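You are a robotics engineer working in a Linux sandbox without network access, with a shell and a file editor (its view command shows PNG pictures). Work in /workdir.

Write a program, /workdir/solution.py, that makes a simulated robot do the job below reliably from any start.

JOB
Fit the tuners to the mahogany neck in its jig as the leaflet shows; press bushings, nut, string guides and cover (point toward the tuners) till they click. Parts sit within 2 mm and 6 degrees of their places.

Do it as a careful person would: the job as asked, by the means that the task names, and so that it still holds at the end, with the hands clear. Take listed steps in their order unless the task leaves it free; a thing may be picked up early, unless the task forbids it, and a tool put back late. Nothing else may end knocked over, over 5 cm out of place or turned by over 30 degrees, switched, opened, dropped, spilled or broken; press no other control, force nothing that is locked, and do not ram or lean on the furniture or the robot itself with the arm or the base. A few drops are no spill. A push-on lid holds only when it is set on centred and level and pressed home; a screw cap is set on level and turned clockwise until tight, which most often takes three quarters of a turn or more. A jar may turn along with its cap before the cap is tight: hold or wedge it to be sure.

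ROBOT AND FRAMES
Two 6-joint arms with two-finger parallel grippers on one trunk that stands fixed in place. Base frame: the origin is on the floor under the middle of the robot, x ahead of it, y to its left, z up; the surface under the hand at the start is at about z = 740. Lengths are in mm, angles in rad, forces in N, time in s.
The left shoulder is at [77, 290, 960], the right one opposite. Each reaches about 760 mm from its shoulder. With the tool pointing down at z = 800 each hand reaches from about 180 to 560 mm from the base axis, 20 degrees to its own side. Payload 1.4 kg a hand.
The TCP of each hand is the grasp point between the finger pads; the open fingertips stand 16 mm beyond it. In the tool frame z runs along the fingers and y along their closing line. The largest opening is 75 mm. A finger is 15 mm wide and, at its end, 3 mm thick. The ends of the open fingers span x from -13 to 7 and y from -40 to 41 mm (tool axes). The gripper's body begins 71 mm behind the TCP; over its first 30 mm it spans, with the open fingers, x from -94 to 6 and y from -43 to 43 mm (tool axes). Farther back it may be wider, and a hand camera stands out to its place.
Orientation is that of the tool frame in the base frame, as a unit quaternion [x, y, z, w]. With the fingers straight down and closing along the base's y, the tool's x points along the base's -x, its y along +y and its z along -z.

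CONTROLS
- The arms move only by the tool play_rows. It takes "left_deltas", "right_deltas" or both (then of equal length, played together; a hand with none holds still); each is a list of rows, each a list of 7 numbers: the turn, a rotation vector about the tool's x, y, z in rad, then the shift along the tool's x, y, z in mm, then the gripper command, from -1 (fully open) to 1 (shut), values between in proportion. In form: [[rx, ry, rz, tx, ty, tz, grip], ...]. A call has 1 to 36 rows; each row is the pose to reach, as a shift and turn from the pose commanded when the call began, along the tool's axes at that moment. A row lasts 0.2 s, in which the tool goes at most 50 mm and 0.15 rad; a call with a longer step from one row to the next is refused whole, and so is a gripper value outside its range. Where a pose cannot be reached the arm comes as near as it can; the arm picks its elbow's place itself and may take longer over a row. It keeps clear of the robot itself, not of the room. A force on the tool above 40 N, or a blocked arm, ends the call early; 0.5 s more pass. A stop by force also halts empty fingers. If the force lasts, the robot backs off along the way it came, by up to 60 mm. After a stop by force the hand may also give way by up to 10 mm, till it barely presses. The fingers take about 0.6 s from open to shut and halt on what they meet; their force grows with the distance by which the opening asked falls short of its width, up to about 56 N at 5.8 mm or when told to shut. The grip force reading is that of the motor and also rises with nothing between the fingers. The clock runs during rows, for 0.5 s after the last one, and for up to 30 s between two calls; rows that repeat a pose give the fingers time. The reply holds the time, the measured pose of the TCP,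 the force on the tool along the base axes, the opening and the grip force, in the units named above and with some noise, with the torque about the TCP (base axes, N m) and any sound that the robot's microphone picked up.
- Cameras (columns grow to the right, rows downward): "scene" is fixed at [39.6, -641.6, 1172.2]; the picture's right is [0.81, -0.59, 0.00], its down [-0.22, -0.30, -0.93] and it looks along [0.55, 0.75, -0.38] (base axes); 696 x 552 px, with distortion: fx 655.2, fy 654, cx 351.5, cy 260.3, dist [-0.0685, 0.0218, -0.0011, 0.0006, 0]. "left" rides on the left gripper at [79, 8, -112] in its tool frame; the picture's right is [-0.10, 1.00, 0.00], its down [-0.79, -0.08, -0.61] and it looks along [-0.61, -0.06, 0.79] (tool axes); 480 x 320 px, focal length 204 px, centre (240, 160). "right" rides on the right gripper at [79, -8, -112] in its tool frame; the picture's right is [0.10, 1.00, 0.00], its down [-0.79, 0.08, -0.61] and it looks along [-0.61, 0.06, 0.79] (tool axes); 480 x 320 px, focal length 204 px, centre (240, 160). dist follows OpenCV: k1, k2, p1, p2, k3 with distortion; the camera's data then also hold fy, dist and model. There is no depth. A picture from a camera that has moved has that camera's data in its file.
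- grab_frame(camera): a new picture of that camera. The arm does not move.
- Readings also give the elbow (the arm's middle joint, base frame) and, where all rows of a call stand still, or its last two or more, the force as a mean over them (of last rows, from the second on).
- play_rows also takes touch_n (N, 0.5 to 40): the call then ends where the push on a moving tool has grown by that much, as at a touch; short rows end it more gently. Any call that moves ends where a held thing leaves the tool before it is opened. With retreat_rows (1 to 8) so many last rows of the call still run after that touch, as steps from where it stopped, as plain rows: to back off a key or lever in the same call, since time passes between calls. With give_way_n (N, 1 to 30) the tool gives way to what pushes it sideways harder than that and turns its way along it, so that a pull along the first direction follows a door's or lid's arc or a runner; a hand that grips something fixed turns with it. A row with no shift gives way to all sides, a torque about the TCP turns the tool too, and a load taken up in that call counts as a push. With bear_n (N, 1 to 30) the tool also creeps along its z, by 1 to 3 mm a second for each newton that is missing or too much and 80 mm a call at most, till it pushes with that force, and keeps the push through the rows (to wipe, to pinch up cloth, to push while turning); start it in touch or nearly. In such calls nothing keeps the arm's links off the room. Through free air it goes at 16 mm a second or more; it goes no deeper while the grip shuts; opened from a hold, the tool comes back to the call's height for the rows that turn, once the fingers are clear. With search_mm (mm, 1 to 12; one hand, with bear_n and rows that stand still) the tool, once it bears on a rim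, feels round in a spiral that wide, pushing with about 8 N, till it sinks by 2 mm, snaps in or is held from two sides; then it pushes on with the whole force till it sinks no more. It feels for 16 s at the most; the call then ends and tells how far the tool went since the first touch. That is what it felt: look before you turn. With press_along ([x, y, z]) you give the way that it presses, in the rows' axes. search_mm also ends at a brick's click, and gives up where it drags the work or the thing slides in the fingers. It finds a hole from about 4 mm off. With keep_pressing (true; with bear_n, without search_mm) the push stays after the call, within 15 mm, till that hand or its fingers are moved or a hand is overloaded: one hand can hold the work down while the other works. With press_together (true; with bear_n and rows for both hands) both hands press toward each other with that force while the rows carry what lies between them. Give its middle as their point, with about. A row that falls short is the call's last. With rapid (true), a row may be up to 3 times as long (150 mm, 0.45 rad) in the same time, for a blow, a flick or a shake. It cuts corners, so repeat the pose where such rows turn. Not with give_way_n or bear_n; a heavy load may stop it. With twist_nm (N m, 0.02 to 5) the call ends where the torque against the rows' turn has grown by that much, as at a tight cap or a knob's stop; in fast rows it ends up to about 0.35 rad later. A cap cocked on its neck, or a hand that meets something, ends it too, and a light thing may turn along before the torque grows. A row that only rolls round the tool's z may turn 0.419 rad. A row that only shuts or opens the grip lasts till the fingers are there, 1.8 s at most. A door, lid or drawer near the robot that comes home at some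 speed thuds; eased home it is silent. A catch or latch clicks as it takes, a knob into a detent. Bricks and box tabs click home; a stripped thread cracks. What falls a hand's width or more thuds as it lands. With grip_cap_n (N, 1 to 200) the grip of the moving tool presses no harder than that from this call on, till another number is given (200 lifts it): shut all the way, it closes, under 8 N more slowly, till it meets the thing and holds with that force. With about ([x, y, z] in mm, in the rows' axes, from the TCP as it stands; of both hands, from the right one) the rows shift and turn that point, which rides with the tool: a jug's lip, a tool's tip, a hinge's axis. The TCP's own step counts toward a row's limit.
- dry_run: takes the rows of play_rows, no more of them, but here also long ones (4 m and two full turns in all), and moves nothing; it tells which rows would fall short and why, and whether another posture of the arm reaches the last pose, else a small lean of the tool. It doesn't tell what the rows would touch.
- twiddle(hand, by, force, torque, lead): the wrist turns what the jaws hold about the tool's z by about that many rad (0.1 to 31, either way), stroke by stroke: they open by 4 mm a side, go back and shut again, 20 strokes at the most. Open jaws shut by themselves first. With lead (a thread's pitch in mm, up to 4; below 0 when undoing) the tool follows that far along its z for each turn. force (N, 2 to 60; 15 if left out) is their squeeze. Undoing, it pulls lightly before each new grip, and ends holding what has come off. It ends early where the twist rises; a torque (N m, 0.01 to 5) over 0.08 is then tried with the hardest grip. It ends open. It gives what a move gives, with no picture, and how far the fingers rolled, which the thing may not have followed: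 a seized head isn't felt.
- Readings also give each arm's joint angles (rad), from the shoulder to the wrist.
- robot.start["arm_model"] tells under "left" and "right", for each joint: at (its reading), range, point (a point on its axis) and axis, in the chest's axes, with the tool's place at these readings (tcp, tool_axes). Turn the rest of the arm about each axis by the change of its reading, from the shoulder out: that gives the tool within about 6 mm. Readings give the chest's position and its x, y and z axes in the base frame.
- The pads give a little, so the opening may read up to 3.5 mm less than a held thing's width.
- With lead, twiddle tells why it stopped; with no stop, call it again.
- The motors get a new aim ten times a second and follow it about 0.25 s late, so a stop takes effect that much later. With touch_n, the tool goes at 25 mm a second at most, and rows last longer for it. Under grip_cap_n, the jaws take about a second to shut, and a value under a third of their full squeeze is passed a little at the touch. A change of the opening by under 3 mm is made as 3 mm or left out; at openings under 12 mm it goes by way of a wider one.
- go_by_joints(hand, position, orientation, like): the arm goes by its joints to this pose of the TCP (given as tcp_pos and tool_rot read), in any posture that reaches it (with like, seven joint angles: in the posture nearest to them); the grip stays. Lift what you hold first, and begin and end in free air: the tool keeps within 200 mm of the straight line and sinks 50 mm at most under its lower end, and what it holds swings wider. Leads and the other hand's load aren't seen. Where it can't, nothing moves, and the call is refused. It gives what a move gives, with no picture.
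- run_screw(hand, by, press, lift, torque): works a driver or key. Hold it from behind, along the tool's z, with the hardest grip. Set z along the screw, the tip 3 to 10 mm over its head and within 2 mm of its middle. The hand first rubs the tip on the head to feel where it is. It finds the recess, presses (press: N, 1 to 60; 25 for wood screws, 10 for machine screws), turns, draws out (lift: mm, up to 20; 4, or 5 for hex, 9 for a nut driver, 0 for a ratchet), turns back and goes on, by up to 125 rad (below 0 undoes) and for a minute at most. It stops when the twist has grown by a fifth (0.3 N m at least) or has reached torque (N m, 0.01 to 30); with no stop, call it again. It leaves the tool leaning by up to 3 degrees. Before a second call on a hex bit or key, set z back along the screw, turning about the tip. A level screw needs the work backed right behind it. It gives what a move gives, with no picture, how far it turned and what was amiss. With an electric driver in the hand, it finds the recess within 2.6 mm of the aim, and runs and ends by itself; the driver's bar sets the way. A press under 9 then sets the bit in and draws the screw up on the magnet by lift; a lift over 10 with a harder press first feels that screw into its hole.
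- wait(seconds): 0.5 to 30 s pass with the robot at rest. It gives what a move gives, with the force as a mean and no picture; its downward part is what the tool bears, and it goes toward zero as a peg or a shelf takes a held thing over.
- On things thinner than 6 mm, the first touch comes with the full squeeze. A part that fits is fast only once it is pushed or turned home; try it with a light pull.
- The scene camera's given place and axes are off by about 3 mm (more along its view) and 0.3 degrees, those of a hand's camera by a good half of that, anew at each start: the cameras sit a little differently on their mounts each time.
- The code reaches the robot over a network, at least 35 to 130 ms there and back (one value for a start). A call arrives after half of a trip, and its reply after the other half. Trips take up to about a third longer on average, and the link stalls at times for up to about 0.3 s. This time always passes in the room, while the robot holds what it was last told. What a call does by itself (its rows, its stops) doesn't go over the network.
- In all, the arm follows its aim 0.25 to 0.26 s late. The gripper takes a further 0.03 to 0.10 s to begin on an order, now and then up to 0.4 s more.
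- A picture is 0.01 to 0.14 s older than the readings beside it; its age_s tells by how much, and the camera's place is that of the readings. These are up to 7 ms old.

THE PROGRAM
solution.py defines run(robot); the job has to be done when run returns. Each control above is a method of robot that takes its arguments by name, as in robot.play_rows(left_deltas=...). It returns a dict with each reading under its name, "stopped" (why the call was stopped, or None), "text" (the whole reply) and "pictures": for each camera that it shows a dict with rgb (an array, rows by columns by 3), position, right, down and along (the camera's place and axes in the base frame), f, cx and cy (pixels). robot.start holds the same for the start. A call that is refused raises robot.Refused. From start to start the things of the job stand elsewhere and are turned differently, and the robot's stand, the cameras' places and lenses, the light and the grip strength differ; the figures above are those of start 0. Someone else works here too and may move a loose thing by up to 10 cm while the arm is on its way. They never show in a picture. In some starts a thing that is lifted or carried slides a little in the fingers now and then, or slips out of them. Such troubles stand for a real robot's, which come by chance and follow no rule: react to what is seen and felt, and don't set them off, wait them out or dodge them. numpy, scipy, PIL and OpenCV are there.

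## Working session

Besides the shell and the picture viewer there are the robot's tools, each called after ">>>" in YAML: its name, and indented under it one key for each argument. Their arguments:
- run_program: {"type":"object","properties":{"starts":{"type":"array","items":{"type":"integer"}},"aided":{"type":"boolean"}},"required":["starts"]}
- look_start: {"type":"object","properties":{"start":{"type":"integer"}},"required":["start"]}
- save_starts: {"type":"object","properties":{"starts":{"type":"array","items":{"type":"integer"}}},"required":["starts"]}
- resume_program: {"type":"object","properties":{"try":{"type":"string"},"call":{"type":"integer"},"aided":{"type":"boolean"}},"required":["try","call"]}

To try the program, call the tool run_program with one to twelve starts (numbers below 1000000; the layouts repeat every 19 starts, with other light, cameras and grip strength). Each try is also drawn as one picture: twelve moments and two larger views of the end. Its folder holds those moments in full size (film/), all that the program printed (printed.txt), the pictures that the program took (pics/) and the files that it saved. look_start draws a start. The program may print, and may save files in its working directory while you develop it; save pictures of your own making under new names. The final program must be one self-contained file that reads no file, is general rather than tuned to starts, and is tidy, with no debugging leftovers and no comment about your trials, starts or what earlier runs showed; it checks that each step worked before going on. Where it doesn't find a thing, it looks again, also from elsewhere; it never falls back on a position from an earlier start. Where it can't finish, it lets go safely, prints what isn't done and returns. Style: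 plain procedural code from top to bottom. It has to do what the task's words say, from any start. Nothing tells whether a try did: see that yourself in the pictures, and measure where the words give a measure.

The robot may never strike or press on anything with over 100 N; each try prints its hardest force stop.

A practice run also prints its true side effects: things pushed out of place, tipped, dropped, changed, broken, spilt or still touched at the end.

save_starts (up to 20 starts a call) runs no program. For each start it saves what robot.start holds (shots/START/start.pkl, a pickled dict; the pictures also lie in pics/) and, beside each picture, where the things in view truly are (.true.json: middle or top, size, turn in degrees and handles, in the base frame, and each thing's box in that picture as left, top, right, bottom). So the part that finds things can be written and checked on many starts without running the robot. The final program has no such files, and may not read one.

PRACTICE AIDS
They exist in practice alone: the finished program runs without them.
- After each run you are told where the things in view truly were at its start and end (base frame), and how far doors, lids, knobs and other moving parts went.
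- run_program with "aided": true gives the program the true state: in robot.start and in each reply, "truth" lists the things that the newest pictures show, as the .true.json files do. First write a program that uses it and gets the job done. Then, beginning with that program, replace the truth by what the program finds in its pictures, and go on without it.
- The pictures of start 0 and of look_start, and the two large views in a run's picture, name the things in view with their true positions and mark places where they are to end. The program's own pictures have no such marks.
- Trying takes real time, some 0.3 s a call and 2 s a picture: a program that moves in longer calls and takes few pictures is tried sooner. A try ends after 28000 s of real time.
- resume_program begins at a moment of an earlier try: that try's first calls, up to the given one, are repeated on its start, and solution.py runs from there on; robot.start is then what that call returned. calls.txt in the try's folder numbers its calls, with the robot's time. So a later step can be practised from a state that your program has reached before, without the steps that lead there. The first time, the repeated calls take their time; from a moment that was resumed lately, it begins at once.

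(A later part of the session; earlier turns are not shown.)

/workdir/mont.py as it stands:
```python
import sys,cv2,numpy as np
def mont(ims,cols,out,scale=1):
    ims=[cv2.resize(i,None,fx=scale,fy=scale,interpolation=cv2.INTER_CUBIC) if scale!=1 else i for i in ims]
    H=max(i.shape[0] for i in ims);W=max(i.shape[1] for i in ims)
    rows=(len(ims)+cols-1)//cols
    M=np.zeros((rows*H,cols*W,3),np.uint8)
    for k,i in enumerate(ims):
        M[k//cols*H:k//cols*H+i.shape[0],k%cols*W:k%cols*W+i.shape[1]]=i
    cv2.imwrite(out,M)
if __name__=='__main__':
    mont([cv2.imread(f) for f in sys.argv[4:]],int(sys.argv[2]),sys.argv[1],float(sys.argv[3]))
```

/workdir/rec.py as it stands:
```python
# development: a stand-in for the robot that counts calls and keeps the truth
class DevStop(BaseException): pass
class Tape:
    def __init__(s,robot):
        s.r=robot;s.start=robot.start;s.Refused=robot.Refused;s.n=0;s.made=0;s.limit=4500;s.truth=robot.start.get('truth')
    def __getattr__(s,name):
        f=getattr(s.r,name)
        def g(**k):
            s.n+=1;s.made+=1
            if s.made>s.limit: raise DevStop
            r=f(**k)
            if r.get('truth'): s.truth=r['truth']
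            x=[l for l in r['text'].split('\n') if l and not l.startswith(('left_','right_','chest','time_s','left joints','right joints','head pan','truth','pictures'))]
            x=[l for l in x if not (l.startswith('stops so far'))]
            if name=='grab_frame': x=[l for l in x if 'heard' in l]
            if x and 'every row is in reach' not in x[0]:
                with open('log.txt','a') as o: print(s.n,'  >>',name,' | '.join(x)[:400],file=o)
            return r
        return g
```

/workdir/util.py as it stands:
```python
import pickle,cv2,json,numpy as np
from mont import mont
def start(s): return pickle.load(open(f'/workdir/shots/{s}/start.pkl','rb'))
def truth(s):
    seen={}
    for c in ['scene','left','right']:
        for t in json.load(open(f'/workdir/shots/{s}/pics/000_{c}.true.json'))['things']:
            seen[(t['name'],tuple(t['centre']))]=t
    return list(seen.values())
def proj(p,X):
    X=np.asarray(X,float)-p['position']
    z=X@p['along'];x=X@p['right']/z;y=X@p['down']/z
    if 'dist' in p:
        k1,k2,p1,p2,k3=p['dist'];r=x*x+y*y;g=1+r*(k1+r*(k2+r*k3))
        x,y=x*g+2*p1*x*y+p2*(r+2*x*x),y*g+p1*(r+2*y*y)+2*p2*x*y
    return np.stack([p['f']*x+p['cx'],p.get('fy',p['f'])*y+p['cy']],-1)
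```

```bash
cd /workdir && cat src/g_plan.py src/z_run.py
```

```text
# ---------------------------------------------------------------- choosing grips

def gripper_points():
    """Points on the lower part of a finger (y from its inner face), on its upper part, and on the body."""
    def finger(levels, spacing):
        rows = []
        for z in levels:
            low, high, thick = (np.interp(-z, -FINGER_SECTIONS[:, 0], FINGER_SECTIONS[:, k]) for k in (1, 2, 3))
            across = np.linspace(low, high, int((high - low) / spacing) + 2)
            rows += [(x, y, z) for x in across for y in ((0, thick) if x in (low, high) or z == 16 else (thick,))]
        return np.array(rows)

    body = [(x, y, z) for x in (-94, 20) for y in (-43, -21, 0, 21, 43) for z in (-71, -101, -190)]
    body += [(79 + x, y, -112 + z) for x, z in ((15, 13), (-13, 15), (18, -18)) for y in (-24, -8, 8, 24)]
    return finger((16, 13, 10, 6, 2, -2, -6), 4), finger((-11, -18, -25, -33, -42, -51, -60), 14), np.array(body)


LOWER_FINGER, UPPER_FINGER, BODY_POINTS = gripper_points()
OPENING = 7.0  # by this much the fingers stand wider than a part as they come and go


def grip_choices(kind, holds):
    """Tool poses in a part's frame. A hold is (its centre, the fingers' closing lines, its width, depths in the pads)."""
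    tools, widths, costs = [], [], []
    for centre, lines, width, depths in holds:
        spots = np.array([(x, 0, 16 - depth) for x in (-2.5, 0.5, 3.3) for depth in depths] + [(x, 0, 16 - depths[0]) for x in (-4.2, 4.8)])
        inside = np.minimum(16 - spots[:, 2], np.minimum(6 - spots[:, 0], 0.8 * (spots[:, 0] + 5) + 0.6 * (16 - spots[:, 2])))
        for line in lines:
            for pitch in np.arange(-180, 180, 6) * DEG:
                rotation = turn(line) @ pointing_down(0, pitch)
                frames = pose(rotation, centre - spots @ rotation.T)
                x, y, z = np.moveaxis(apply(inverse(frames), S.shapes[kind].skin[:, :3]), -1, 0)
                fouled = (abs(y) > width / 2 + 0.3) & (abs(y) < width / 2 + 11 + 0.2 * (16 - z)) & (z < 17.5) & (x < 7.5) & (x > -6.5 - 0.8 * (16 - z))
                clear = ~fouled.any(1)
                tools += list(frames[clear])
                widths += [width] * clear.sum()
                costs += list(0.25 * np.maximum(4.2 - inside[clear], 0) ** 2 + 0.02 * abs(spots[clear, 0] - 0.5))
    tools, widths = np.array(tools), np.array(widths)
    return Record(tools=tools, widths=widths, costs=np.array(costs), righting=righting_costs(kind, tools, widths + OPENING))


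def righting_costs(kind, tools, openings):
    """For each grip, the cost of standing the part upright on the table with it."""
    up, slack = S.shapes[kind].rests[0]
    if up[2] < 1:
        return np.inf
    return np.min([table_cost(rested(kind, turn(tools[:, :3, 1] * share * slack * DEG), TABLE * Z) @ tools, openings) + 2.5 * share**2
                   for share in (-1, -0.5, 0, 0.5, 1)], 0)


def part_grips():
    around = np.outer(np.arange(0, 360, 15) * DEG, Z)
    along_x, along_y, along_z = around[6::12], around[::12], np.outer([-90 * DEG, 90 * DEG], X)
    post = [((0, 0, 27), around, 5.8, (7,))]
    holds = {"far tuner": post, "near tuner": post,
             "bushing": [((0, 0, 6.9), around, 14.1, (1.3, 2.2, 3, 3.8, 5)), ((0, 0, 1.8), around, 9.1, (1.4, 2.0))],
             "guide": [((0, 0, 14.1), around, 11.0, (2.2, 3, 3.8, 5, 7)), ((0, 0, 7.4), around, 7.0, (1.4, 2.2))],
             "nut": [*(((0, 0, z), along_x, 43.0, (1.2, 1.8, 2.6, 3.6, 5)) for z in (2, 4.75, 7.5)),
                     *(((0, 0, z), along_y, 4.5, (1.4, 2.2, 3)) for z in (1.5, 8)), ((0, 0, 4.75), along_z, 9.5, (1.0, 1.6))],
             "cover": [((0, -0.7, 7.5), along_y, 36.1, (1, 2.2, 3, 3.8)), ((0, 7.3, 7.5), along_x, 20.8, (1, 2.2, 3, 3.8)),
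                       ((0, -4.7, 7.5), along_x, 18.0, (1, 2.2, 3)), ((0, 0, 2.2), along_y, 21.3, (1.4, 2.2, 3))]}
    return {kind: grip_choices(kind, holds[kind]) for kind in holds}


def map_obstacles(ignored=None):
    """Heights of the bench and of all parts but one, widened a little and a lot."""
    map_ground()
    heights = S.ground.copy()
    for part in S.parts:
        if part is not ignored:
            points = apply(part.frame, S.shapes[part.kind].skin[:, :3])
            cells = np.clip((points[:, :2] - MAP_CORNER + 0.5).astype(int), 0, np.subtract(MAP_SIZE, 1))
            np.maximum.at(heights, tuple(cells.T), points[:, 2])
    x, y = np.arange(MAP_SIZE[0]) + MAP_CORNER[0], np.arange(MAP_SIZE[1]) + MAP_CORNER[1]
    leaflet = TABLE + np.outer(np.clip(2.4 * (x - 205), 0, 300), y > -105)
    heights = np.maximum(heights, leaflet).astype(np.float32)
    S.obstacles = [cv2.dilate(heights, cv2.getStructuringElement(cv2.MORPH_ELLIPSE, (size, size))) for size in (3, 7, 13)]


def clash_cost(tools, openings, obstacles=None, stroke=OPENING):
    """How close the gripper comes to things in these poses, as it shuts by a stroke; infinite where it would touch them."""
    def gap(points, heights):
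        world = apply(tools.astype(np.float32), points.astype(np.float32))
        return (world[..., 2] - ground_at(world, heights)).min(-1)

    def both(finger):
        points = finger + np.reshape(openings, (-1, 1, 1)) * Y / 2
        return np.concatenate([points, points * [1, -1, 1]], 1)

    tight, wide, wider = obstacles or S.obstacles
    pad = LOWER_FINGER[(LOWER_FINGER[:, 1] == 0) & (LOWER_FINGER[:, 2] > 8)] - stroke * Y / 2
    tips, near = gap(both(np.vstack([LOWER_FINGER, pad])), tight), gap(both(LOWER_FINGER), wide)
    rest = np.minimum(gap(both(UPPER_FINGER), wider), gap(BODY_POINTS, wider) - 3)
    cost = 0.5 * np.maximum(1.8 - tips, 0) ** 2 + np.clip(0.5 - near, 0, 2) + 0.04 * np.maximum(8 - rest, 0) ** 2
    return np.where((tips > 0.3) & (rest > 1.5), cost, np.inf)


def tilt_cost(tools):
    """A penalty for tool poses that lean; infinite where they lean too far."""
    lean, roll = np.arccos(np.clip(-tools[:, 2, 2], -1, 1)), abs(tools[:, 2, 1])
    return np.where((lean < 61 * DEG) & (roll < 0.72), 2.2 * lean**2 + 3 * roll**2, np.inf)


def pose_cost(hand, tools, openings, stroke=OPENING):
    """How poorly these tool poses suit the arm and the room round them."""
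    costs, openings = tilt_cost(tools), np.broadcast_to(openings, len(tools))
    chosen = np.nonzero(costs < np.inf)[0]
    down = tools[chosen]
    costs[chosen] += reach_cost(hand, down) + 0.3 * np.minimum(reach_cost(hand, shifted(down, 30 * Z)), 10) + body_cost(down, openings[chosen])
    chosen = np.nonzero(costs < np.inf)[0]
    costs[chosen] += clash_cost(tools[chosen], openings[chosen], stroke=stroke)
    for refused in S.arm[hand].refused:
        apart = length((tools[chosen] - refused)[:, :3] / [0.7, 0.7, 0.7, 70])
        costs[chosen] += 6 * np.exp(-np.sum(apart**2, 1))
    return costs


def table_cost(tools, openings):
    """How poorly these tool poses would do over a bare table."""
    costs = tilt_cost(tools)
    chosen = np.nonzero(costs < np.inf)[0]
    costs[chosen] += clash_cost(tools[chosen], openings[chosen], [np.broadcast_to(TABLE, MAP_SIZE)] * 3)
    return costs


def handiest(tools, openings, costs, count):
    """Those of these tool poses that do best over a bare table, no two of them turned alike."""
    costs = costs + table_cost(tools, openings)
    ranked = np.argsort(costs)[:np.sum(costs < np.inf)]
    first = np.unique(np.round(tools[ranked, :3, :3].reshape(-1, 9) * 12) + 0.0, axis=0, return_index=True)[1]
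    return ranked[np.sort(first)[:count]]


def upright_spin(frame):
    """The same pose of a round part, spun so that its y axis is level."""
    level = np.cross(Z, frame[:3, 2])
    level = unit(level) if length(level) > 1e-4 else Y
    return pose(np.c_[np.cross(level, frame[:3, 2]), level, frame[:3, 2]], frame[:3, 3])


def spun(frame, angles):
    return frame @ pose(turn(np.outer(angles, Z)))


def equal_goals(kind, goal):
    """The poses that are as good as the goal, by the part's symmetry."""
    count = S.shapes[kind].spins or 24
    return spun(goal, np.arange(count) * 2 * np.pi / count)


def unspun(tools):
    """The same grips on a round part, spun so that the fingers close along its y axis."""
    return pose(turn(np.outer(np.arctan2(tools[:, 0, 1], tools[:, 1, 1]), Z))) @ tools


def finishing_costs(hand, kind, goal):
    """For each grip, the least cost of bringing the part to the goal with it."""
    grips = S.grips[kind]
    tools = grips.tools if S.shapes[kind].spins else unspun(grips.tools)
    _, first, back = np.unique(np.round(tools.reshape(-1, 16), 2) + 0.0, axis=0, return_index=True, return_inverse=True)
    return np.min([pose_cost(hand, frame @ tools[first], grips.widths[first] + OPENING) for frame in equal_goals(kind, goal)], 0)[back]


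def pick_costs(hand, part):
    grips = S.grips[part.kind]
    tools = part.frame @ grips.tools
    costs = pose_cost(hand, tools, grips.widths + OPENING) + grips.costs
    for tried_hand, tried in part.failed:
        costs += (tried_hand == hand) * 4 * np.exp(-(length(tools[:, :3, :3] - tried[:3, :3]).sum(1) / 0.9) ** 2)
    return costs


def free_spots(kind, hands, near, count=5):
    """Level, empty places on the bench that suit both of these hands."""
    def is_even(radius):
        disc = cv2.getStructuringElement(cv2.MORPH_ELLIPSE, (2 * int(radius) + 1,) * 2)
        return ground_at(grid, cv2.dilate(S.obstacles[0], disc) - cv2.erode(S.ground, disc)) < 0.5

    radius = S.shapes[kind].radius - 6 * kind.endswith("tuner")
    grid = np.array([(x, y, 0.0) for x in range(int(TABLE_FRONT + radius) + 25, 170, 4) for y in range(-300, 420, 12)])
    grid[:, 2] = ground_at(grid)
    usable = is_even(radius + 2) & (grid[:, 2] < 755) & (grid[:, 0] + S.origin[0] > 240)
    spots, cramped = grid[usable], sum(~is_even(radius + more)[usable] for more in (6, 10, 14))
    crowding = np.maximum(ground_at(spots, cv2.dilate(S.obstacles[0], np.ones((91, 91)))) - spots[:, 2] - 10, 0)
    costs = crowding / 20 + 0.6 * cramped + length(spots[:, :2] - near[:2]) / 250 + 0.7 * (spots[:, 2] > TABLE + 1)
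    for hand in hands:
        outward = np.arctan2(*(spots + S.origin - [60, 300 * SIDE[hand], 0])[:, 1::-1].T)
        options = [pose(turn(np.outer(outward, Z)) @ pointing_down(0, pitch), spots + 25 * Z) for pitch in (0, 0.3, 0.6)]
        costs = costs + np.min([reach_cost(hand, tools) + body_cost(tools) + 1.2 * k for k, tools in enumerate(options)], 0)
    chosen = []
    while len(chosen) < count and costs.min(initial=np.inf) < np.inf:
        chosen.append(spots[costs.argmin()])
        costs[length((spots - chosen[-1]) / [45, 130, 100]) < 1] = np.inf
    return chosen


def rested(kind, rotations, spot):
    """Poses of a part with these orientations that just touch level ground at a spot."""
    model = S.shapes[kind]
    positions = spot - rotations @ np.array(model.weight, float)
    positions[:, 2] = spot[2] - (rotations[:, 2] @ model.hull.T).min(1)
    return pose(rotations, positions)


def releases(kind, rest, slack, tools, openings, grip_costs):
    """Ways to let a part go within so many degrees of a resting attitude, as (tool poses, which grips, costs)."""
    which = np.arange(len(tools))
    if not S.shapes[kind].spins:
        tools, which = np.vstack([unspun(tools), pose(turn(np.pi * Z)) @ unspun(tools)]), np.tile(which, 2)
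    shares = np.repeat(np.linspace(-1, 1, 9), len(tools))
    tools, which = np.tile(tools, (9, 1, 1)), np.tile(which, 9)
    rotations = turn(tools[:, :3, 1] @ rest.T * shares[:, None] * slack * DEG) @ rest
    placed, costs = rested(kind, rotations, TABLE * Z) @ tools, grip_costs[which] + 2.5 * shares**2
    chosen = handiest(placed, openings[which], costs, 40)
    return placed[chosen], which[chosen], costs[chosen]


def onward_costs(kind, rest, places, finishing):
    """For a part at rest in each of these places, the least cost of taking it to its goal, or of standing it up first."""
    grips, costs = S.grips[kind], np.full(len(places), 22 + 3 * np.arccos(rest[2, 2]))
    tools, openings = rested(kind, rest[None], TABLE * Z) @ grips.tools, grips.widths + OPENING
    for hand in HANDS:
        extra = np.minimum(finishing[hand], 8 + grips.righting) + grips.costs
        for k in handiest(tools, openings, extra, 40):
            costs = np.minimum(costs, extra[k] + pose_cost(hand, places @ tools[k], openings[k]))
    return costs


def staging(hand, kind, tools, openings, grip_costs, goal, finishing):
    """The best way to set a part down for a fresh grip, as (which of these grips, the tool's pose, the cost)."""
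    best = (None, None, np.inf)
    finisher = min(HANDS, key=lambda each: finishing[each].min())
    spots = np.reshape(free_spots(kind, {hand, finisher}, goal[:3, 3]), (-1, 1, 3))
    places = pose(turn(np.outer(np.arange(24) * 15 * DEG, Z)), spots - TABLE * Z).reshape(-1, 4, 4)
    for up, slack in S.shapes[kind].rests if len(places) else []:
        rest = with_up(np.array(up, float))
        options = releases(kind, rest, slack, tools, openings, grip_costs)
        later = onward_costs(kind, rest, places, finishing) if len(options[0]) else None
        for placed, which, cost in zip(*options):
            costs = cost + later + pose_cost(hand, places @ placed, openings[which])
            if costs.min() < best[2]:
                best = (which, places[costs.argmin()] @ placed, costs.min())
    return best


def plan_move(part, goal, detour):
    """Chooses the hand and the grip that bring a part to its goal, or else, at the cost of a detour, a step nearer to it."""
    grips, plans = S.grips[part.kind], []
    costs = {hand: pick_costs(hand, part) for hand in HANDS}
    finishing = {hand: finishing_costs(hand, part.kind, goal) for hand in HANDS}
    for hand in HANDS:
        total = costs[hand] + finishing[hand]
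        plans.append((total.min(), hand, total.argmin(), True))
    for hand in HANDS if min(plans)[0] > detour + 2 else []:
        chosen = np.nonzero(costs[hand] < min(costs[hand].min() + 8, min(plans)[0] - detour))[0]
        if len(chosen):
            which, _, cost = staging(hand, part.kind, grips.tools[chosen], grips.widths[chosen] + OPENING, costs[hand][chosen], goal, finishing)
            if cost < np.inf:
                plans.append((cost + detour, hand, chosen[which], False))
    cost, hand, index, direct = min(plans)
    return Record(hand=hand, grip=grips.tools[index], width=grips.widths[index], direct=direct, cost=cost)


def pressing_poses(top):
    """Tool poses with the fingertips' flat ends or their lowest edge on a point, and where that point is in the tool."""
    yaws, pitches = np.array([(yaw, pitch) for yaw in range(0, 360, 10) for pitch in (0, *range(10, 41, 5))]).T * DEG
    rotations = np.array([pointing_down(yaw, pitch) for yaw, pitch in zip(yaws, pitches)])
    tips = np.outer(np.where(pitches > 0, 5.8, 0.5), X) + 16.3 * Z
    return pose(rotations, top - np.einsum("nij,nj->ni", rotations, tips)), tips


def plan_drag(part):
    """Chooses how to drag a part to where the fingers have more room, as (cost, hand, tool, its touching point, way)."""
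    model, plans = S.shapes[part.kind], [(np.inf, None, None, None, None)]
    skin, hub = apply(part.frame, model.skin[:, :3]), apply(part.frame, np.array([model.weight], float))[0]
    tools, tips = pressing_poses(skin[np.argmax(skin[:, 2] - 0.3 * length(skin[:, :2] - hub[:2]))])
    for way in (turn(np.outer(np.arange(0, 360, 30) * DEG, Z))[:, None, :, 0] * np.array([12, 22, 36])[:, None]).reshape(-1, 3):
        if resting_lift(model, shifted(part.frame, np.outer([0.3, 0.6, 1], way))).max() < 2 and hub[0] + way[0] > TABLE_FRONT + 20:
            there = new_part(part.kind, shifted(part.frame, way))
            later = min(40, *(pick_costs(hand, there).min() for hand in HANDS)) + length(way) / 20
            for hand in HANDS:
                costs = later + pose_cost(hand, tools, 0, 0) + pose_cost(hand, shifted(tools, way), 0, 0)
                plans.append((costs.min(), hand, tools[costs.argmin()], tips[costs.argmin()], way))
    return min(plans, key=lambda plan: plan[0])


# ---------------------------------------------------------------- the job

def free_hands():
    """Leaves both hands open and up, setting down what they still hold."""
    for hand, arm in S.arm.items():
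        if arm.held and arm.held.kind == "neck":
            put_neck_down()
        elif arm.held:
            rise(hand)
            set_aside(hand)
        if arm.load:
            bear(hand, 0.0)
        if arm.grip > 0.6:
            set_fingers(hand, 22)
        rise(hand)


def see_jig():
    """Finds the jig again, which may have been dragged a little; what stands in it has gone along."""
    before = S.body["jig"]
    for _ in range(3):
        known = S.body["jig"]
        disturb("jig", [0, 0, 0.02, 6, 6, 0], 240 * Y, ["neck"] if neck_is_on_posts() else [])
        overview(apply(known, np.outer([-50, 30, 490], Y))[:, :2], 250, 30.0)
        note("jig", moved=twist_between(known, S.body["jig"]))
        if length(twist_between(known, S.body["jig"])[3:]) < 3:
            break
    for part in S.parts:
        if part.fitted or part.lodged:
            part.frame = S.body["jig"] @ inverse(before) @ part.frame


def accomplish(task, kind, step, *details):
    """Takes a step of the job, which needs a loose part of this kind, and takes it afresh after each setback."""
    outer = S.setbacks
    for S.setbacks in range(14):
        try:
            free_hands()
            if S.setbacks and S.neck_known:
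                see_jig()
            take_stock(kind)
            step(*details)
            S.setbacks = outer
            for arm in S.arm.values():
                arm.refused = []
            return
        except (Setback, S.robot.Refused) as trouble:
            print(f"{task}: {trouble}")
            note("setback", trouble=str(trouble))
    raise Defeat


def check_neck():
    """Sets the neck straight again if the pressing has shifted it."""
    see_neck()
    note("final", off=list(neck_offsets(neck_goal())))
    if not neck_is_down(1.8):
        mount_neck()


def withdraw():
    """Takes the hands away from the work; what can't be set down in good order is lowered until it touches."""
    for hand, arm in S.arm.items():
        try:
            free_hands()
        except (Setback, S.robot.Refused):
            pass
        try:
            if arm.held:
                arm.held, arm.load = None, 0.0
                glide(hand, shifted(tool_pose(hand), (TABLE + 10 - tool_pose(hand)[2, 3]) * Z), 5, touch_n=6)
                set_fingers(hand, arm.width + 12)
            park(hand)
        except (Setback, S.robot.Refused) as trouble:
            print(f"The {hand} hand stays where it is: {trouble}")


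# The steps in the leaflet's order: name, kind of loose part, function, and the function's arguments.
STEPS = [("finding the things", None, survey), ("the tuners", None, seat_tuners), ("the neck", None, mount_neck),
         *((f"bushing {k + 1}", "bushing", fit_part, "bushing", (x, y, 8.1)) for k, (x, y) in enumerate(POSTS)),
         ("the nut", "nut", fit_part, "nut", (0, 103.55, 20.3)), ("the cover", "cover", fit_part, "cover", (0, 74, 7.9)),
         *((f"string guide {k + 1}", "guide", fit_part, "guide", (x, y, 7.6)) for k, (x, y) in enumerate(GUIDE_HOLES)),
         ("the last check of the neck", None, check_neck)]


def run(robot):
    begin(robot)
    work()


def work():
    try:
        for step in STEPS[S.done:]:
            accomplish(*step)
            S.done += 1
            checkpoint(step[0])
        print("All parts are fitted.")
    except Defeat:
        print("Not done:", ", ".join(step[0] for step in STEPS[S.done:]))
    withdraw()
```

```bash
cd /workdir && ls runs | tail -8 && ls runs/055_start13/*.pkl runs/055_start9/*.pkl runs/055_start2/*.pkl runs/055_start3/*.pkl && cat runs/056_*/printed.txt | cut -c1-200 | head -70; cat mk.py; cat lib.py
```

```text
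053_start3
053_start9
054_start13
055_start13
055_start2
055_start3
055_start9
056_start13
runs/055_start13/ck_138.pkl
runs/055_start13/ck_1560.pkl
runs/055_start13/ck_183.pkl
runs/055_start13/ck_243.pkl
runs/055_start13/ck_294.pkl
runs/055_start13/ck_343.pkl
runs/055_start13/ck_434.pkl
runs/055_start13/ck_444.pkl
runs/055_start13/ck_633.pkl
runs/055_start13/ck_800.pkl
runs/055_start13/ck_84.pkl
runs/055_start13/ck_880.pkl
runs/055_start13/notes.pkl
runs/055_start2/ck_126.pkl
runs/055_start2/ck_182.pkl
runs/055_start2/ck_226.pkl
runs/055_start2/ck_273.pkl
runs/055_start2/ck_317.pkl
runs/055_start2/ck_404.pkl
runs/055_start2/ck_414.pkl
runs/055_start2/ck_502.pkl
runs/055_start2/ck_582.pkl
runs/055_start2/ck_685.pkl
runs/055_start2/ck_778.pkl
runs/055_start2/ck_86.pkl
runs/055_start2/notes.pkl
runs/055_start3/ck_134.pkl
runs/055_start3/ck_209.pkl
runs/055_start3/ck_258.pkl
runs/055_start3/ck_308.pkl
runs/055_start3/ck_353.pkl
runs/055_start3/ck_450.pkl
runs/055_start3/ck_459.pkl
runs/055_start3/ck_554.pkl
runs/055_start3/ck_696.pkl
runs/055_start3/ck_777.pkl
runs/055_start3/ck_844.pkl
runs/055_start3/ck_89.pkl
runs/055_start3/notes.pkl
runs/055_start9/ck_1185.pkl
runs/055_start9/ck_139.pkl
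runs/055_start9/ck_187.pkl
runs/055_start9/ck_450.pkl
runs/055_start9/ck_499.pkl
runs/055_start9/ck_560.pkl
runs/055_start9/ck_654.pkl
runs/055_start9/ck_663.pkl
runs/055_start9/ck_794.pkl
runs/055_start9/ck_85.pkl
runs/055_start9/ck_899.pkl
runs/055_start9/ck_981.pkl
runs/055_start9/notes.pkl
pose -180 -130 0
 F 10 rows 3 mm 25 rad 0.04 [ 0.04  0.02 -0.04  0.02] read [ 1.5  0.2 12.9] 
 F 14 rows 2 mm 32 rad 0.05 [ 0.05  0.02 -0.06  0.02] read [ 1.   0.4 15.8] 
 F 16 rows 1 mm 35 rad 0.05 [ 0.06  0.03 -0.07  0.03] read [ 0.8 -0.8 18.9] 
 F 18 rows 1 mm 39 rad 0.06 [ 0.07  0.03 -0.07  0.03] read [ 3.4  1.2 20.8] 
 F 20 rows 1 mm 42 rad 0.06 [ 0.08  0.03 -0.08  0.03] read [ 1.7 -0.4 22.3] 
 F 22 rows 1 mm 45 rad 0.07 [ 0.08  0.04 -0.09  0.04] read [ 1.2  0.2 25. ] 
 F 24 rows 1 mm 49 rad 0.07 [ 0.09  0.04 -0.1   0.04] read [-0.2 -0.4 25.5] 
 F 27 rows 1 mm 54 rad 0.08 [ 0.1   0.05 -0.11  0.05] read [ 0.  -1.6 28. ] 
 F 30 rows 1 mm 58 rad 0.08 [ 0.11  0.05 -0.12  0.05] read [-0.3  0.  30.3] 
 F 33 rows 1 mm 60 rad 0.08 [ 0.12  0.05 -0.13  0.06] read [ 0.1 -0.7 32.7] 
 F 36 rows 1 mm 65 rad 0.09 [ 0.13  0.06 -0.15  0.06] read [ 1.7  0.4 35.4] 
 F 39 rows 1 mm 70 rad 0.10 [ 0.14  0.07 -0.16  0.07] read [ 1.7 -0.1 38.3] 
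 one ramp
 F 10 rows 3 mm 25 rad 0.03 [ 0.04  0.02 -0.04  0.02] read [ 1.3  0.6 11.4] 
 F 30 rows 7 mm 59 rad 0.08 [ 0.11  0.05 -0.12  0.06] read [-1.   0.2 30.1] 
 fast ramp
 F 10 rows 1 mm 25 rad 0.03 [ 0.04  0.02 -0.04  0.02] read [ 1.  -1.  12.2] 
 F 30 rows 3 mm 58 rad 0.07 [ 0.11  0.05 -0.13  0.06] read [-0.3 -0.5 31.9] 
pose -180 -130 40
 F 10 rows 9 mm 50 rad 0.17 [ 0.04  0.03  0.11 -0.03] read [-4.2 -1.  16.1] 
 F 14 rows 4 mm 70 rad 0.24 [ 0.05  0.04  0.15 -0.05] read [-3.4  0.1 18.2] 
 F 16 rows 2 mm 80 rad 0.27 [ 0.06  0.04  0.17 -0.05] read [-5.1 -0.8 18.9] 
 F 18 rows 2 mm 90 rad 0.31 [ 0.07  0.05  0.19 -0.06] read [-4.2 -0.6 19. ] 
 F 20 rows 2 mm 101 rad 0.34 [ 0.08  0.05  0.21 -0.07] read [-4.8 -0.8 19.4] 
 F 22 rows 2 mm 111 rad 0.38 [ 0.08  0.06  0.24 -0.08] read [-4.8 -0.8 18.6] 
 F 24 rows 2 mm 121 rad 0.42 [ 0.09  0.06  0.26 -0.08] read [-4.4 -0.5 19.1] 
 F 27 rows 3 mm 136 rad 0.47 [ 0.1   0.07  0.29 -0.09] read [-4.9  0.  19.3] 
 F 30 rows 3 mm 151 rad 0.52 [ 0.12  0.08  0.32 -0.11] read [-4.9 -1.1 19.7] 
 F 33 rows 3 mm 165 rad 0.58 [ 0.13  0.09  0.36 -0.12] read [-4.9 -0.4 20. ] 
 F 36 rows 3 mm 180 rad 0.63 [ 0.14  0.09  0.39 -0.13] read [-4.6 -0.3 19.2] 
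 F 39 rows 3 mm 194 rad 0.69 [ 0.15  0.1   0.42 -0.14] read [-5.2 -0.7 19.8] 
 one ramp
 F 10 rows 9 mm 53 rad 0.18 [ 0.04  0.02  0.12 -0.03] read [-6.1 -0.6 19.6] 
 F 30 rows 17 mm 153 rad 0.54 [ 0.12  0.07  0.34 -0.11] read [-5.8 -0.8 21.4] 
 fast ramp
 F 10 rows 4 mm 53 rad 0.18 [ 0.04  0.02  0.1  -0.03] read [-3.8  1.5 13.9] 
 F 30 rows 7 mm 153 rad 0.53 [ 0.12  0.08  0.32 -0.1 ] read [-1.9  1.6 13.2] 
pose 20 -150 35
 F 10 rows 11 mm 79 rad 0.22 [0.06 0.03 0.12 0.01] read [-1.3  0.1 10.8] 
 F 14 rows 5 mm 105 rad 0.29 [0.08 0.06 0.14 0.01] read [-0.5 -0.5 14.1] 
 F 16 rows 3 mm 118 rad 0.33 [0.09 0.06 0.16 0.01] read [-0.2  0.6 17.4] 
 F 18 rows 3 mm 130 rad 0.37 [0.11 0.07 0.19 0.01] read [ 1.1  1.4 18.2] 
 F 20 rows 3 mm 153 rad 0.45 [0.12 0.08 0.23 0.02] read [ 1.5  0.4 -0.2] stopped in row 5 (right hand): the arm w
 one ramp
 F 10 rows 12 mm 74 rad 0.21 [0.06 0.05 0.09 0.01] read [-0.9  0.4 11. ] 
 F 30 rows 23 mm 211 rad 0.64 [0.18 0.12 0.33 0.04] read [-1.4 -0.9  4.7] stopped in row 23 (right hand): the arm 
 fast ramp
 F 10 rows 5 mm 75 rad 0.21 [0.06 0.03 0.11 0.  ] read [ 0.8 -0.5 13. ] 
 F 30 rows 10 mm 212 rad 0.66 [0.19 0.1  0.36 0.02] read [-0.6  0.   1.8] stopped in row 10 (right hand): the arm 
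243 78s
# mk.py CHECKPOINT|- 'body' : writes an experiment as solution.py
import sys,textwrap
ck=sys.argv[1];body=sys.stdin.read()
open('/workdir/solution.py','w').write('''import os;os.environ['OMP_NUM_THREADS']='1';os.environ['OPENBLAS_NUM_THREADS']='1'
import sys;sys.path.insert(0,'/workdir')
from lib import *
from rec import Tape,DevStop
def run(robot):
    robot=Tape(robot);t0=time.time()
    try:
        %s
%s
    except (Setback,DevStop) as e: print('STOP',repr(e))
    finally: savelog();print(robot.n,'%%.0fs'%%(time.time()-t0))
'''%("begin(robot)" if ck=='-' else "restore(robot,'/workdir/runs/%s.pkl')"%ck,textwrap.indent(body,' '*8)))
# development: loads the source parts into this namespace
import glob,pickle,sys,time
for f in sorted(glob.glob('/workdir/src/*.py')): exec(compile(open(f).read(),f,'exec'))
from mont import mont
from util import start,truth
np.set_printoptions(precision=2,suppress=True,linewidth=180)
def bgr(v,gamma=1): return np.ascontiguousarray((np.clip(v[:,:,::-1]/255.,0,1)**gamma*255).astype(np.uint8))
def replay(path,each=None):
    D=pickle.load(open(path,'rb'));cur={}
    begin(Record(start=D['start'],grab_frame=lambda camera:{'pictures':{camera:cur['p']}}));expect_bench();V=[];first=True
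    for h in HANDS[::-1]:
        cur['p']=D['start']['pictures'][h];v=snap(h);n=nest_in(v)
        try: fit_fingers(h,[(v,S.arm[h].width)])
        except Setback as e: print(e)
        if n is None: print('no nest',h);continue
        if first: S.origin=S.origin+n;v=snap(h);first=False
        anchor(v);V.append(v);v.tag='start';v.k=-1
    if each: each()
    for k,e in enumerate(D['log']):
        if e['cam']=='scene': continue
        take_readings(e['read']);cur['p']=e['pic'];v=look(e['cam']);v.tag=e['tag'];v.k=k;v.truth=e['truth'];V.append(v)
    return V
def draw(v,pts,col=(0,0,255),im=None,sc=1):
    if im is None: im=cv2.resize(bgr(v.rgb),None,fx=sc,fy=sc,interpolation=cv2.INTER_CUBIC)
    uv,z=project(v.camera,pts)
    for u,w in (uv[z>20]+.5)*sc-.5:
        if abs(u)+abs(w)<1e4: cv2.circle(im,(int(round(u)),int(round(w))),0 if sc<3 else 1,col,-1)
    return im
def markpts():
    F=np.array([S.body[n] for n in BODY_STATE])[S.marks[:,16].astype(int)]
    return np.einsum('nij,nj->ni',F[:,:3,:3],S.marks[:,:3])+F[:,:3,3]
def ortho(V,x0,x1,y0,y1,z,sc,F=np.eye(4),pw=6):
    # picture right = +y, down = +x (so that it is seen from above, unmirrored)
    gy,gx=np.meshgrid(np.arange(y0,y1,1/sc),np.arange(x0,x1,1/sc));P=apply(F,np.stack([gx,gy,gx*0+z],-1).reshape(-1,3)).reshape(gx.shape+(3,));A=0;W=1e-30
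    for v in V:
        if v.matches<60: continue
        uv,d=project(v.camera,P);ok=(d>20)&(uv[...,0]>0)&(uv[...,0]<479)&(uv[...,1]>0)&(uv[...,1]<319)
        uv=uv.astype('f4');ok&=cv2.remap(v.mask,uv,None,0)==0
        w=ok*((v.camera[2,3]-P[...,2])/np.maximum(d,20)**3*1e4)**pw
        A=A+cv2.remap(v.rgb,uv,None,cv2.INTER_CUBIC)*w[...,None];W=W+w
    return A/W[...,None]
def grid(im,x0,y0,sc,step=10):
    for k in range(int(np.ceil(y0/step)),int((y0+im.shape[1]/sc)/step)+1):
        u=int(round((k*step-y0)*sc));cv2.line(im,(u,0),(u,8),(0,255,255));cv2.putText(im,str(k*step),(u-10,20),0,.4,(0,255,255))
        for j in range(int(np.ceil(x0/step)),int((x0+im.shape[0]/sc)/step)+1):
            w=int(round((j*step-x0)*sc));cv2.drawMarker(im,(u,w),(0,255,255),0,3)
            cv2.putText(im,str(j*step),(2,w+4),0,.4,(0,255,255))
    return im
def slim(v): return Record(**{**vars(v),'rgb':v.rgb.astype(np.uint8),'tone':None,'mat':S.arm[v.hand].mat if not hasattr(v,'mat') else v.mat})
def fat(v):
    rgb=v.rgb.astype('f4');l=np.log(rgb+2)
    return Record(**{**vars(v),'rgb':rgb,'tone':np.dstack([l[...,0]-l[...,1],l[...,2]-l[...,1],l[...,1]])-v.mat})
def extra(r): return [l for l in r['text'].split('\n') if not l.startswith(('left_','right_','chest','time_s','left joints','right joints','head pan','truth'))]
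def overlay(v,parts,c,half,out=200):
    uv,d=project(v.camera,np.array(c,float));r=half*204/d;k=out/(2*r);A=np.array([[k,0,out/2-.5-k*uv[0]],[0,k,out/2-.5-k*uv[1]]])
    im=cv2.warpAffine(bgr(v.rgb,.8),A,(out,out),flags=cv2.INTER_CUBIC)
    for p in parts:
        P=visible_edges(S.shapes[p.kind],p.frame[None],v,110)[0][0]
        for u,w in project(v.camera,P)[0]*k+A[:,2]:
            if 0<=u<out-1 and 0<=w<out-1: im[int(w+.5),int(u+.5)]=(255,0,255)
    return im
def mid(p):
    C=np.vstack([b.corners for b in S.shapes[p.kind].solids]);return apply(p.frame,((C.min(0)+C.max(0))/2)[None])[0]
def dg(T): return np.r_[turn_of(T),T[:3,3]]
def tilt(p): return np.degrees(np.arccos(np.clip(p.frame[2,2],-1,1)))
def text(im,t): cv2.putText(im,t,(2,12),0,.42,(0,255,255));return im
LOG=[]
def note(what,**k):
    if not hasattr(S.robot,'n'): return
    def sl(v):
        v=slim(v);v.maps=v.slopes=None;v.rgb=cv2.imencode('.png',v.rgb)[1];v.mask=cv2.imencode('.png',v.mask)[1];return v
    e=dict(what=what,call=S.robot.n,**k)
    if 'view' in e: e['view']=sl(e['view'])
    if 'views' in e: e['views']=[sl(v) for v in e['views']]
    for n in ('part',):
        if n in e and e[n] is not None: e[n]=Record(**vars(e[n]))
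    if 'found' in e: e['found']=[Record(**vars(p)) for p in e['found']]
    if what not in('settle','nudge','press'): e['truth']=S.robot.truth;e['body']=dict(S.body)
    if what not in('settle','nudge','press'):
        with open('notes.pkls','ab') as o: pickle.dump(e,o)
    def f(x):
        if isinstance(x,np.ndarray) and x.shape==(6,): return str(np.r_[x[:3]/DEG,x[3:]].round(1))
        if isinstance(x,Record) and hasattr(x,'kind'): return '<%s %s t%.0f c%.2f e%.2f>'%(x.kind,x.frame[:3,3].round(1),tilt(x),getattr(x,'colour',0),getattr(x,'edges',0))
        if isinstance(x,Record) and hasattr(x,'matches'): return 'm%d/%d'%(x.matches,x.neck_matches)
        if isinstance(x,Record): return ' '.join(f'{a}={f(b)}' for a,b in vars(x).items() if not (isinstance(b,np.ndarray) and b.ndim>1))
        if isinstance(x,list): return ','.join(map(f,x))
        if isinstance(x,float): return '%.2f'%x
        if isinstance(x,np.ndarray): return str(x.round(1))
        return str(x)
    with open('log.txt','a') as o: print(S.robot.n,what,*[f'{a}={f(b)}' for a,b in k.items()],file=o)
def checkpoint(name=None):
    d={k:v for k,v in vars(S).items() if k not in('robot','shapes','grips','obstacles','ground','footing','reply','seen')}
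    pickle.dump(d,open(f'ck_{S.robot.n}.pkl','wb'));note('checkpoint',name=name)
def restore(robot,path):
    S.missed_at=None;S.searches=0;S.clicks=0;S.neck_known=True;S.setbacks=0;S.done=1
    vars(S).update(pickle.load(open(path,'rb')));S.robot=robot;robot.n=int(path.split('_')[-1][:-4]);S.shapes=part_shapes();S.grips=part_grips();S.reply=robot.start
    if len(S.state)==86:
        S.state=np.r_[S.state,np.zeros(6)];P=np.eye(92)*1e-10;P[:86,:86]=S.spread;S.spread=P;S.body['jig']=np.eye(4);S.marks[S.marks[:,16]<0,16]=3
    for a in S.arm.values(): a.load=getattr(a,'load',0.);a.windup=getattr(a,'windup',np.zeros(6));a.refused=getattr(a,'refused',[]);a.command=getattr(a,'command',None)
    for p in S.parts: p.failed=getattr(p,'failed',[]);p.tries=getattr(p,'tries',0);p.lodged=getattr(p,'lodged',False);p.inspected=getattr(p,'inspected',False);p.edges=getattr(p,'edges',1.)
    map_obstacles()
def savelog(): pickle.dump(dict(log=[],origin=S.origin,cradle=getattr(S,'cradle',None)),open('notes.pkl','wb'))
class Refused(Exception): pass
def entries(run,keep=lambda e:True):
    import os
    d='/workdir/runs/'+run if os.path.isdir('/workdir/runs/'+run) else glob.glob(f'/workdir/runs/{run}*')[0]
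    f=open(d+'/notes.pkls','rb');S.shapes=getattr(S,'shapes',None) or part_shapes()
    while True:
        try: e=pickle.load(f)
        except EOFError: return
        if not keep(e): continue
        for v in e.get('views',[e['view']] if 'view' in e else []): v.rgb=cv2.imdecode(v.rgb,-1);v.mask=cv2.imdecode(v.mask,-1)
        yield e
def tru(name,zmin=770):
    r=[]
    for t in S.robot.truth or []:
        p=[v for k,v in t.items() if k.startswith(('middle','centre','center','pos'))]
        if name in t['name'] and p and p[0][2]>zmin: r.append([round(a) for a in p[0]])
    return r
def trf(name,zmin=770): return str([(t['centre'],t.get('tilt'),t.get('foot_top_z')) for t in S.robot.truth or [] if name in t['name'] and t['centre'][2]>zmin])
def presstest(hand,tip,forces,name,eye=None,part=None):
    arm=S.arm[hand]
    start, angles, strain = arm.reading, arm.angles, -jacobian(hand, tip)[5] / STIFFNESS
    command = with_lag(hand, start, angles, arm.lag);c=S.clicks
    for force in forces:
        target = with_lag(hand, start, angles, arm.lag + force * strain)
        reply = play(hand, rows_for(hand, command, straight(command, target, 6) + [target] * 2))
        command=target
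        note("ptest",view=look(eye) if eye else snap(hand),part=part,force=force,read=arm.force,moved=twist_between(start @ pose(position=tip), arm.reading @ pose(position=tip)),tr=trf(name))
        if S.clicks>c or reply["stopped"]: break
    if not reply["stopped"]: play(hand, rows_for(hand, command, straight(command, start, 10)))
    arm.lag=np.zeros(6)
    note("ptest",view=look(eye) if eye else snap(hand),part=part,tr=trf(name))
_look=look
def look(hand,widest=9.):
    v=_look(hand,widest);S.seen={**getattr(S,'seen',{}),hand:v};return v
```

```bash
cd /workdir && cat t28.py t27.py t26.py t8h.py; grep -v 'nudge\|settle\| tap' runs/055_start13/log.txt | grep -n 'press\|setback\|checkpoint\|touch' | cut -c1-170 | head -90
```

```text
from t8h import *
import re,os
rows=[]
for d in sorted(glob.glob('runs/055*')+['runs/051_start0','runs/051_start3']):
    run=os.path.basename(d);load(run);L=open(d+'/log.txt').read().split('\n');cur=None;blk=False
    for l in L:
        m=re.match(r'\d+ pressplan hand=(\w+) cost=\S+ yaw=(\d+) pitch=(\d+)',l)
        if m: hand,yaw,pitch=m[1],int(m[2]),int(m[3]);pitch=0 if pitch==5 else pitch;continue
        m=re.match(r'\d+ touch part=<(\w+) \[([^\]]*)\]',l)
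        if m:
            top=np.array(m[2].split(),float)+9*Z;R=pointing_down(yaw*DEG,pitch*DEG);tip=X*(5.8 if pitch else .5)+16.3*Z
            T=pose(R,top-R@tip+S.origin);q=joint_angles(hand,T);a=S.arm[hand];a.angles=q;a.reading=T;a.load=0
            st=-jacobian(hand,tip)[5]/STIFFNESS;cur=(hand,T,q,st,pitch)
        if 'inhand' in l: cur=None
        if 'blocked' in l: blk=int(re.search(r'row (\d+)',l)[1])
        m=re.match(r'\d+ press force=(\d+) read=\[([^\]]*)\]',l)
        if m and cur and np.isfinite(cur[2]).all():
            f=int(m[1]);hand,T,q,st,pitch=cur;C=with_lag(hand,T,q,f*st);tw=twist_between(T,C)
            rows.append((length(tw[3:]),length(tw[:3]),f,blk,pitch,*(f*st)[1:5],float(m[2].split()[2])))
        if 'press force' in l: blk=False
R=np.array(rows);R=R[np.argsort(R[:,0])]
np.set_printoptions(precision=2)
for r in R[(R[:,0]>62)][::2]: print('%.0f %.2f F%d blk%d p%d'%tuple(r[:5]),r[5:9],r[9])
from lib import *
import os
for d in sorted(sum((glob.glob(f'runs/{p}*') for p in sys.argv[1:]),[])):
    print(d);held=None;taps=[]
    def flush():
        if not taps: return
        k=held['part'].kind;s=unit(held['part'].frame[:3,3]-held['view'].camera[:3,3]);a=unit(s[:2]);b=np.array([-a[1],a[0]])
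        def co(i,t):
            o=t['off'][:2]+(t['aim'][:2] if 'aim' in t else t['stray']*np.array([np.cos(2.4*i),np.sin(2.4*i)]));return '(%.1f %.1f z%.1f)'%(o@a,o@b,t['off'][2])
        print(' ',taps[0]['call'],k,'dip%.0f'%np.degrees(np.arcsin(-s[2])),'e%.2f'%held['part'].edges,len(taps),' '.join(co(i,t) for i,t in list(enumerate(taps))[-6:]))
        taps.clear()
    for e in entries(os.path.basename(d),lambda e:e['what'] in('held','tap','shut','setback')):
        if e['what']=='held': held=e
        elif e['what']=='tap': taps.append(e)
        else: flush()
    flush()
import sys,glob,re
for pat in sys.argv[1:]:
  for d in sorted(glob.glob(f'runs/{pat}*')):
    out=[];n=0;kind=None
    for l in open(d+'/log.txt'):
        w=l.split()
        if len(w)<2: continue
        if w[1]=='held': kind=re.search(r'part=<(\D+) \[',l).group(1)
        if w[1]=='tap': n+=1
        elif w[1] not in('nudge','settle','sink','>>','held') and n: out.append(f"{kind.split()[-1][:3]}{n}{'!' if w[1] in('setback','lost') else ''}");n=0
    print(d[5:],' '.join(out))
from lib import *
class R: start=None
def load(run):
    ck=sorted(glob.glob(f'runs/{run}/ck_*.pkl'),key=lambda p:int(p.split('_')[-1][:-4]))[0];restore(R(),ck);del S.robot.n
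2:84 checkpoint name=finding the things
10:138 checkpoint name=a tuner
18:183 checkpoint name=a tuner
26:243 checkpoint name=a tuner
34:294 checkpoint name=a tuner
42:343 checkpoint name=a tuner
56:434 checkpoint name=a tuner
63:444 checkpoint name=the tuners
87:552 setback trouble=the neck doesn't lie true
98:633 checkpoint name=the neck
115:783 pressplan hand=right cost=2.46 yaw=30 pitch=35
116:794 touch part=<bushing [ 20.7 -38.  779.6] t3 c0.00 e1.00> miss=[-0.7 -0.5 -1.7]
117:795 press force=5 read=[0.6 0.6 7.4] moved=[ 0.   0.  -0.1 -0.5 -0.3 -1.8]
118:796 press force=10 read=[ 0.1  0.3 12.5] moved=[-0.2  0.2 -0.2 -1.2 -0.7 -3.4]
119:797 press force=15 read=[-0.9 -1.9 17. ] moved=[-0.4  0.9 -0.2 -2.6 -2.2 -5.4]
121:798 press force=20 read=[0.9 0.4 0.4] moved=[ 0.3 -0.4 -0.3  1.5  0.9 -1.5]
122:800 checkpoint name=bushing 1
131:854 pressplan hand=right cost=2.12 yaw=30 pitch=30
132:873 touch part=<bushing [-21.5 -37.2 779.8] t4 c0.00 e1.00> miss=[ 0.6 -0.4 -1.1]
133:874 press force=5 read=[-0.1  0.   6.9] moved=[-0.1  0.1  0.4 -0.5 -0.  -1.1]
134:875 press force=10 read=[-0.9 -1.2 12.2] moved=[-0.3  0.4  0.4 -0.9 -1.  -2.6]
135:876 press force=15 read=[-0.4  0.4 16.5] moved=[-0.4  0.7  0.7 -2.1 -1.6 -3.9]
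137:877 press force=20 read=[-1.2  0.5 20.1] moved=[-0.7  1.   0.6 -4.7 -1.9 -6.7]
138:880 checkpoint name=bushing 2
146:940 pressplan hand=right cost=2.78 yaw=10 pitch=40
147:961 touch part=<bushing [ 20.5   1.8 780.7] t6 c0.00 e1.00> miss=[-0.1 -0.4 -0.4]
148:962 press force=5 read=[1.5 0.3 6.3] moved=[ 0.1  0.1  0.  -1.1  0.2 -2.2]
149:963 press force=10 read=[ 0.2  0.4 11.3] moved=[ 0.   0.   0.  -2.   0.2 -3.8]
151:964 press force=15 read=[0.5 0.4 0.8] moved=[ 0.4 -1.2 -0.6  3.1  1.3  0.5]
152:966 pressplan hand=left cost=3.53 yaw=330 pitch=40
153:987 touch part=<bushing [ 20.5   1.8 780.7] t6 c0.00 e1.00> miss=[-1.3  2.1 -3.3]
154:988 press force=5 read=[ 0.6 -1.3  1.6] moved=[ 0.6  1.  -0.1 -4.7  1.9 -5.5]
155:989 press force=10 read=[-0.4 -0.1  6.2] moved=[ 0.5  1.4 -0.3 -6.5  1.8 -8.2]
157:990 press force=15 read=[ 0.  -0.7  0.4] moved=[-0.2 -0.1 -0.2 -1.  -1.8 -2.3]
158:992 pressplan hand=left cost=4.48 yaw=320 pitch=40
159:1001 touch part=<bushing [ 20.5   1.8 780.7] t6 c0.00 e1.00> miss=[0.2 0.1 0.2]
160:1002 press force=5 read=[-0.9  1.7  5.8] moved=[ 0.1  0.3  0.  -0.9 -0.1 -2. ]
161:1003 press force=10 read=[ 0.1  1.5 10.4] moved=[ 0.3  0.9 -0.3 -2.5 -0.3 -4.7]
163:1004 press force=15 read=[0.4 0.6 0.3] moved=[-0.4 -0.5 -0.2  2.8 -2.3  1.3]
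164:1006 pressplan hand=right cost=4.78 yaw=10 pitch=40
165:1025 touch part=<bushing [ 20.5   1.8 780.7] t6 c0.00 e1.00> miss=[-0.9  0.6 -1.9]
166:1026 press force=5 read=[-0.8 -1.1  4. ] moved=[ 0.   0.5  0.1 -1.7  0.1 -3.5]
167:1027 press force=10 read=[-0.5  0.2 10.5] moved=[-0.1  0.7  0.2 -2.8  0.1 -5.5]
168:1028 press force=15 read=[ 0.9  0.1 15.6] moved=[-0.3  1.1  0.3 -4.3 -1.4 -7.7]
170:1029 press force=20 read=[-0.5  0.4  3.6] moved=[ 0.  -0.1 -0.   0.7  0.1 -2.6]
171:1031 pressplan hand=right cost=5.78 yaw=10 pitch=40
172:1043 touch part=<bushing [ 20.5   1.8 780.7] t6 c0.00 e1.00> miss=[-0.2  0.9 -1.7]
173:1044 press force=5 read=[-0.4 -0.2  4.7] moved=[-0.   0.6  0.  -1.5 -0.  -3.1]
174:1045 press force=10 read=[-0.6  1.2 10.6] moved=[-0.1  0.9  0.  -2.8  0.1 -4.7]
176:1046 press force=15 read=[1.  0.4 0.9] moved=[ 0.3 -0.1 -0.1  1.7  2.2 -0.8]
177:1048 pressplan hand=left cost=6.03 yaw=0 pitch=40
178:1061 touch part=<bushing [ 20.5   1.8 780.7] t6 c0.00 e1.00> miss=[ 0.3 -0.1 -0.7]
179:1062 press force=5 read=[-2.3  2.8  5.9] moved=[ 0.2  0.4 -0.2 -1.5 -0.4 -3.8]
180:1063 press force=10 read=[ 0.7 -0.6 11. ] moved=[ 0.3  0.5 -0.  -2.9 -0.9 -6.2]
181:1064 press force=15 read=[ 0.8  0.4 14.8] moved=[ 0.5  1.  -0.  -4.9 -0.5 -9.3]
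183:1065 press force=20 read=[-1.5  1.   4.5] moved=[ 0.3 -0.9  0.6  0.5  0.3 -2.1]
184:1067 pressplan hand=left cost=6.04 yaw=300 pitch=40
185:1089 touch part=<bushing [ 20.5   1.8 780.7] t6 c0.00 e1.00> miss=[-0.4  0.3 -2.4]
186:1090 press force=5 read=[ 0.2 -0.2  5.1] moved=[ 0.4  0.5  0.1 -1.5  0.8 -4.9]
187:1091 press force=10 read=[-1.7  0.5  8.5] moved=[ 0.6  0.9 -0.  -2.9  1.6 -7.6]
188:1092 press force=15 read=[ 2.1 -0.5 13.1] moved=[  0.7   1.5  -0.   -4.7   1.7 -10.2]
190:1093 press force=20 read=[ 1.1 -0.5  1.5] moved=[-0.4  0.2 -0.5 -1.2 -2.1 -3.8]
191:1095 pressplan hand=left cost=7.33 yaw=0 pitch=40
192:1108 touch part=<bushing [ 20.5   1.8 780.7] t6 c0.00 e1.00> miss=[-0.4  0.2 -1.6]
193:1109 press force=5 read=[-3.3  3.1  4.5] moved=[ 0.4  1.   0.  -2.1  0.4 -4. ]
194:1110 press force=10 read=[-0.4  0.3  8.7] moved=[ 0.4  1.2  0.  -2.9  0.8 -6.2]
195:1111 press force=15 read=[ 0.5 -0.4 13.8] moved=[ 0.4  1.7 -0.1 -5.   1.1 -9.1]
197:1112 press force=20 read=[ 0.3 -0.6  2.6] moved=[ 0.2 -0.1  0.4  1.  -0.1 -2.7]
198:1114 setback trouble=the bushing doesn't click
212:1212 pressplan hand=right cost=2.67 yaw=30 pitch=40
213:1223 touch part=<bushing [ 19.8   1.5 780.6] t7 c0.00 e1.00> miss=[-0.1 -0.2 -1. ]
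214:1224 press force=5 read=[ 0.6 -0.3  6. ] moved=[-0.4  0.3  0.1 -1.2 -0.8 -1.8]
215:1225 press force=10 read=[-0.6 -0.8  9.7] moved=[-0.7  0.5  0.2 -2.2 -1.3 -4. ]
217:1226 press force=15 read=[ 0.1  0.2 -0.2] moved=[ 0.1 -0.6  0.1  3.3  1.   0.8]
218:1228 pressplan hand=right cost=3.97 yaw=60 pitch=40
219:1239 touch part=<bushing [ 19.8   1.5 780.6] t7 c0.00 e1.00> miss=[ 0.7 -0.4 -1. ]
220:1240 press force=5 read=[-0.3  0.9  5.4] moved=[-0.1  0.5 -0.1 -0.4 -1.  -2.6]
221:1241 press force=10 read=[-0.6 -0.2 11.1] moved=[-0.4  0.5 -0.2 -0.9 -1.5 -4.4]
222:1242 press force=15 read=[-0.2 -0.2 16.8] moved=[-0.6  0.8 -0.2 -2.7 -2.2 -6.6]
224:1243 press force=20 read=[ 0.4 -1.   4.5] moved=[ 0.4  0.3 -0.1  0.7  0.2 -1.5]
225:1245 pressplan hand=right cost=4.82 yaw=20 pitch=40
226:1261 touch part=<bushing [ 19.8   1.5 780.6] t7 c0.00 e1.00> miss=[-0.5  0.4 -0.2]
227:1262 press force=5 read=[-0.4 -1.   7.2] moved=[ 0.1  0.1  0.  -0.6  0.  -1.8]
228:1263 press force=10 read=[-1.4 -0.2 11.4] moved=[-0.   0.1  0.  -2.1 -0.7 -4.1]
230:1264 press force=15 read=[0.  0.2 0.3] moved=[ 0.7 -1.  -0.1  2.4  2.2  0.7]
231:1266 pressplan hand=right cost=6.07 yaw=70 pitch=40
232:1280 touch part=<bushing [ 19.8   1.5 780.6] t7 c0.00 e1.00> miss=[ 1.   0.1 -0.1]
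233:1281 press force=5 read=[-3.3 -1.2  4.9] moved=[-0.   0.4  0.1 -0.  -0.5 -2.1]
234:1282 press force=10 read=[-0.4 -0.1 10.8] moved=[-0.3  0.5  0.2 -0.4 -1.2 -3.6]
235:1283 press force=15 read=[ 0.1  0.6 16.6] moved=[-0.3  0.8  0.1 -1.9 -2.2 -5.6]
```

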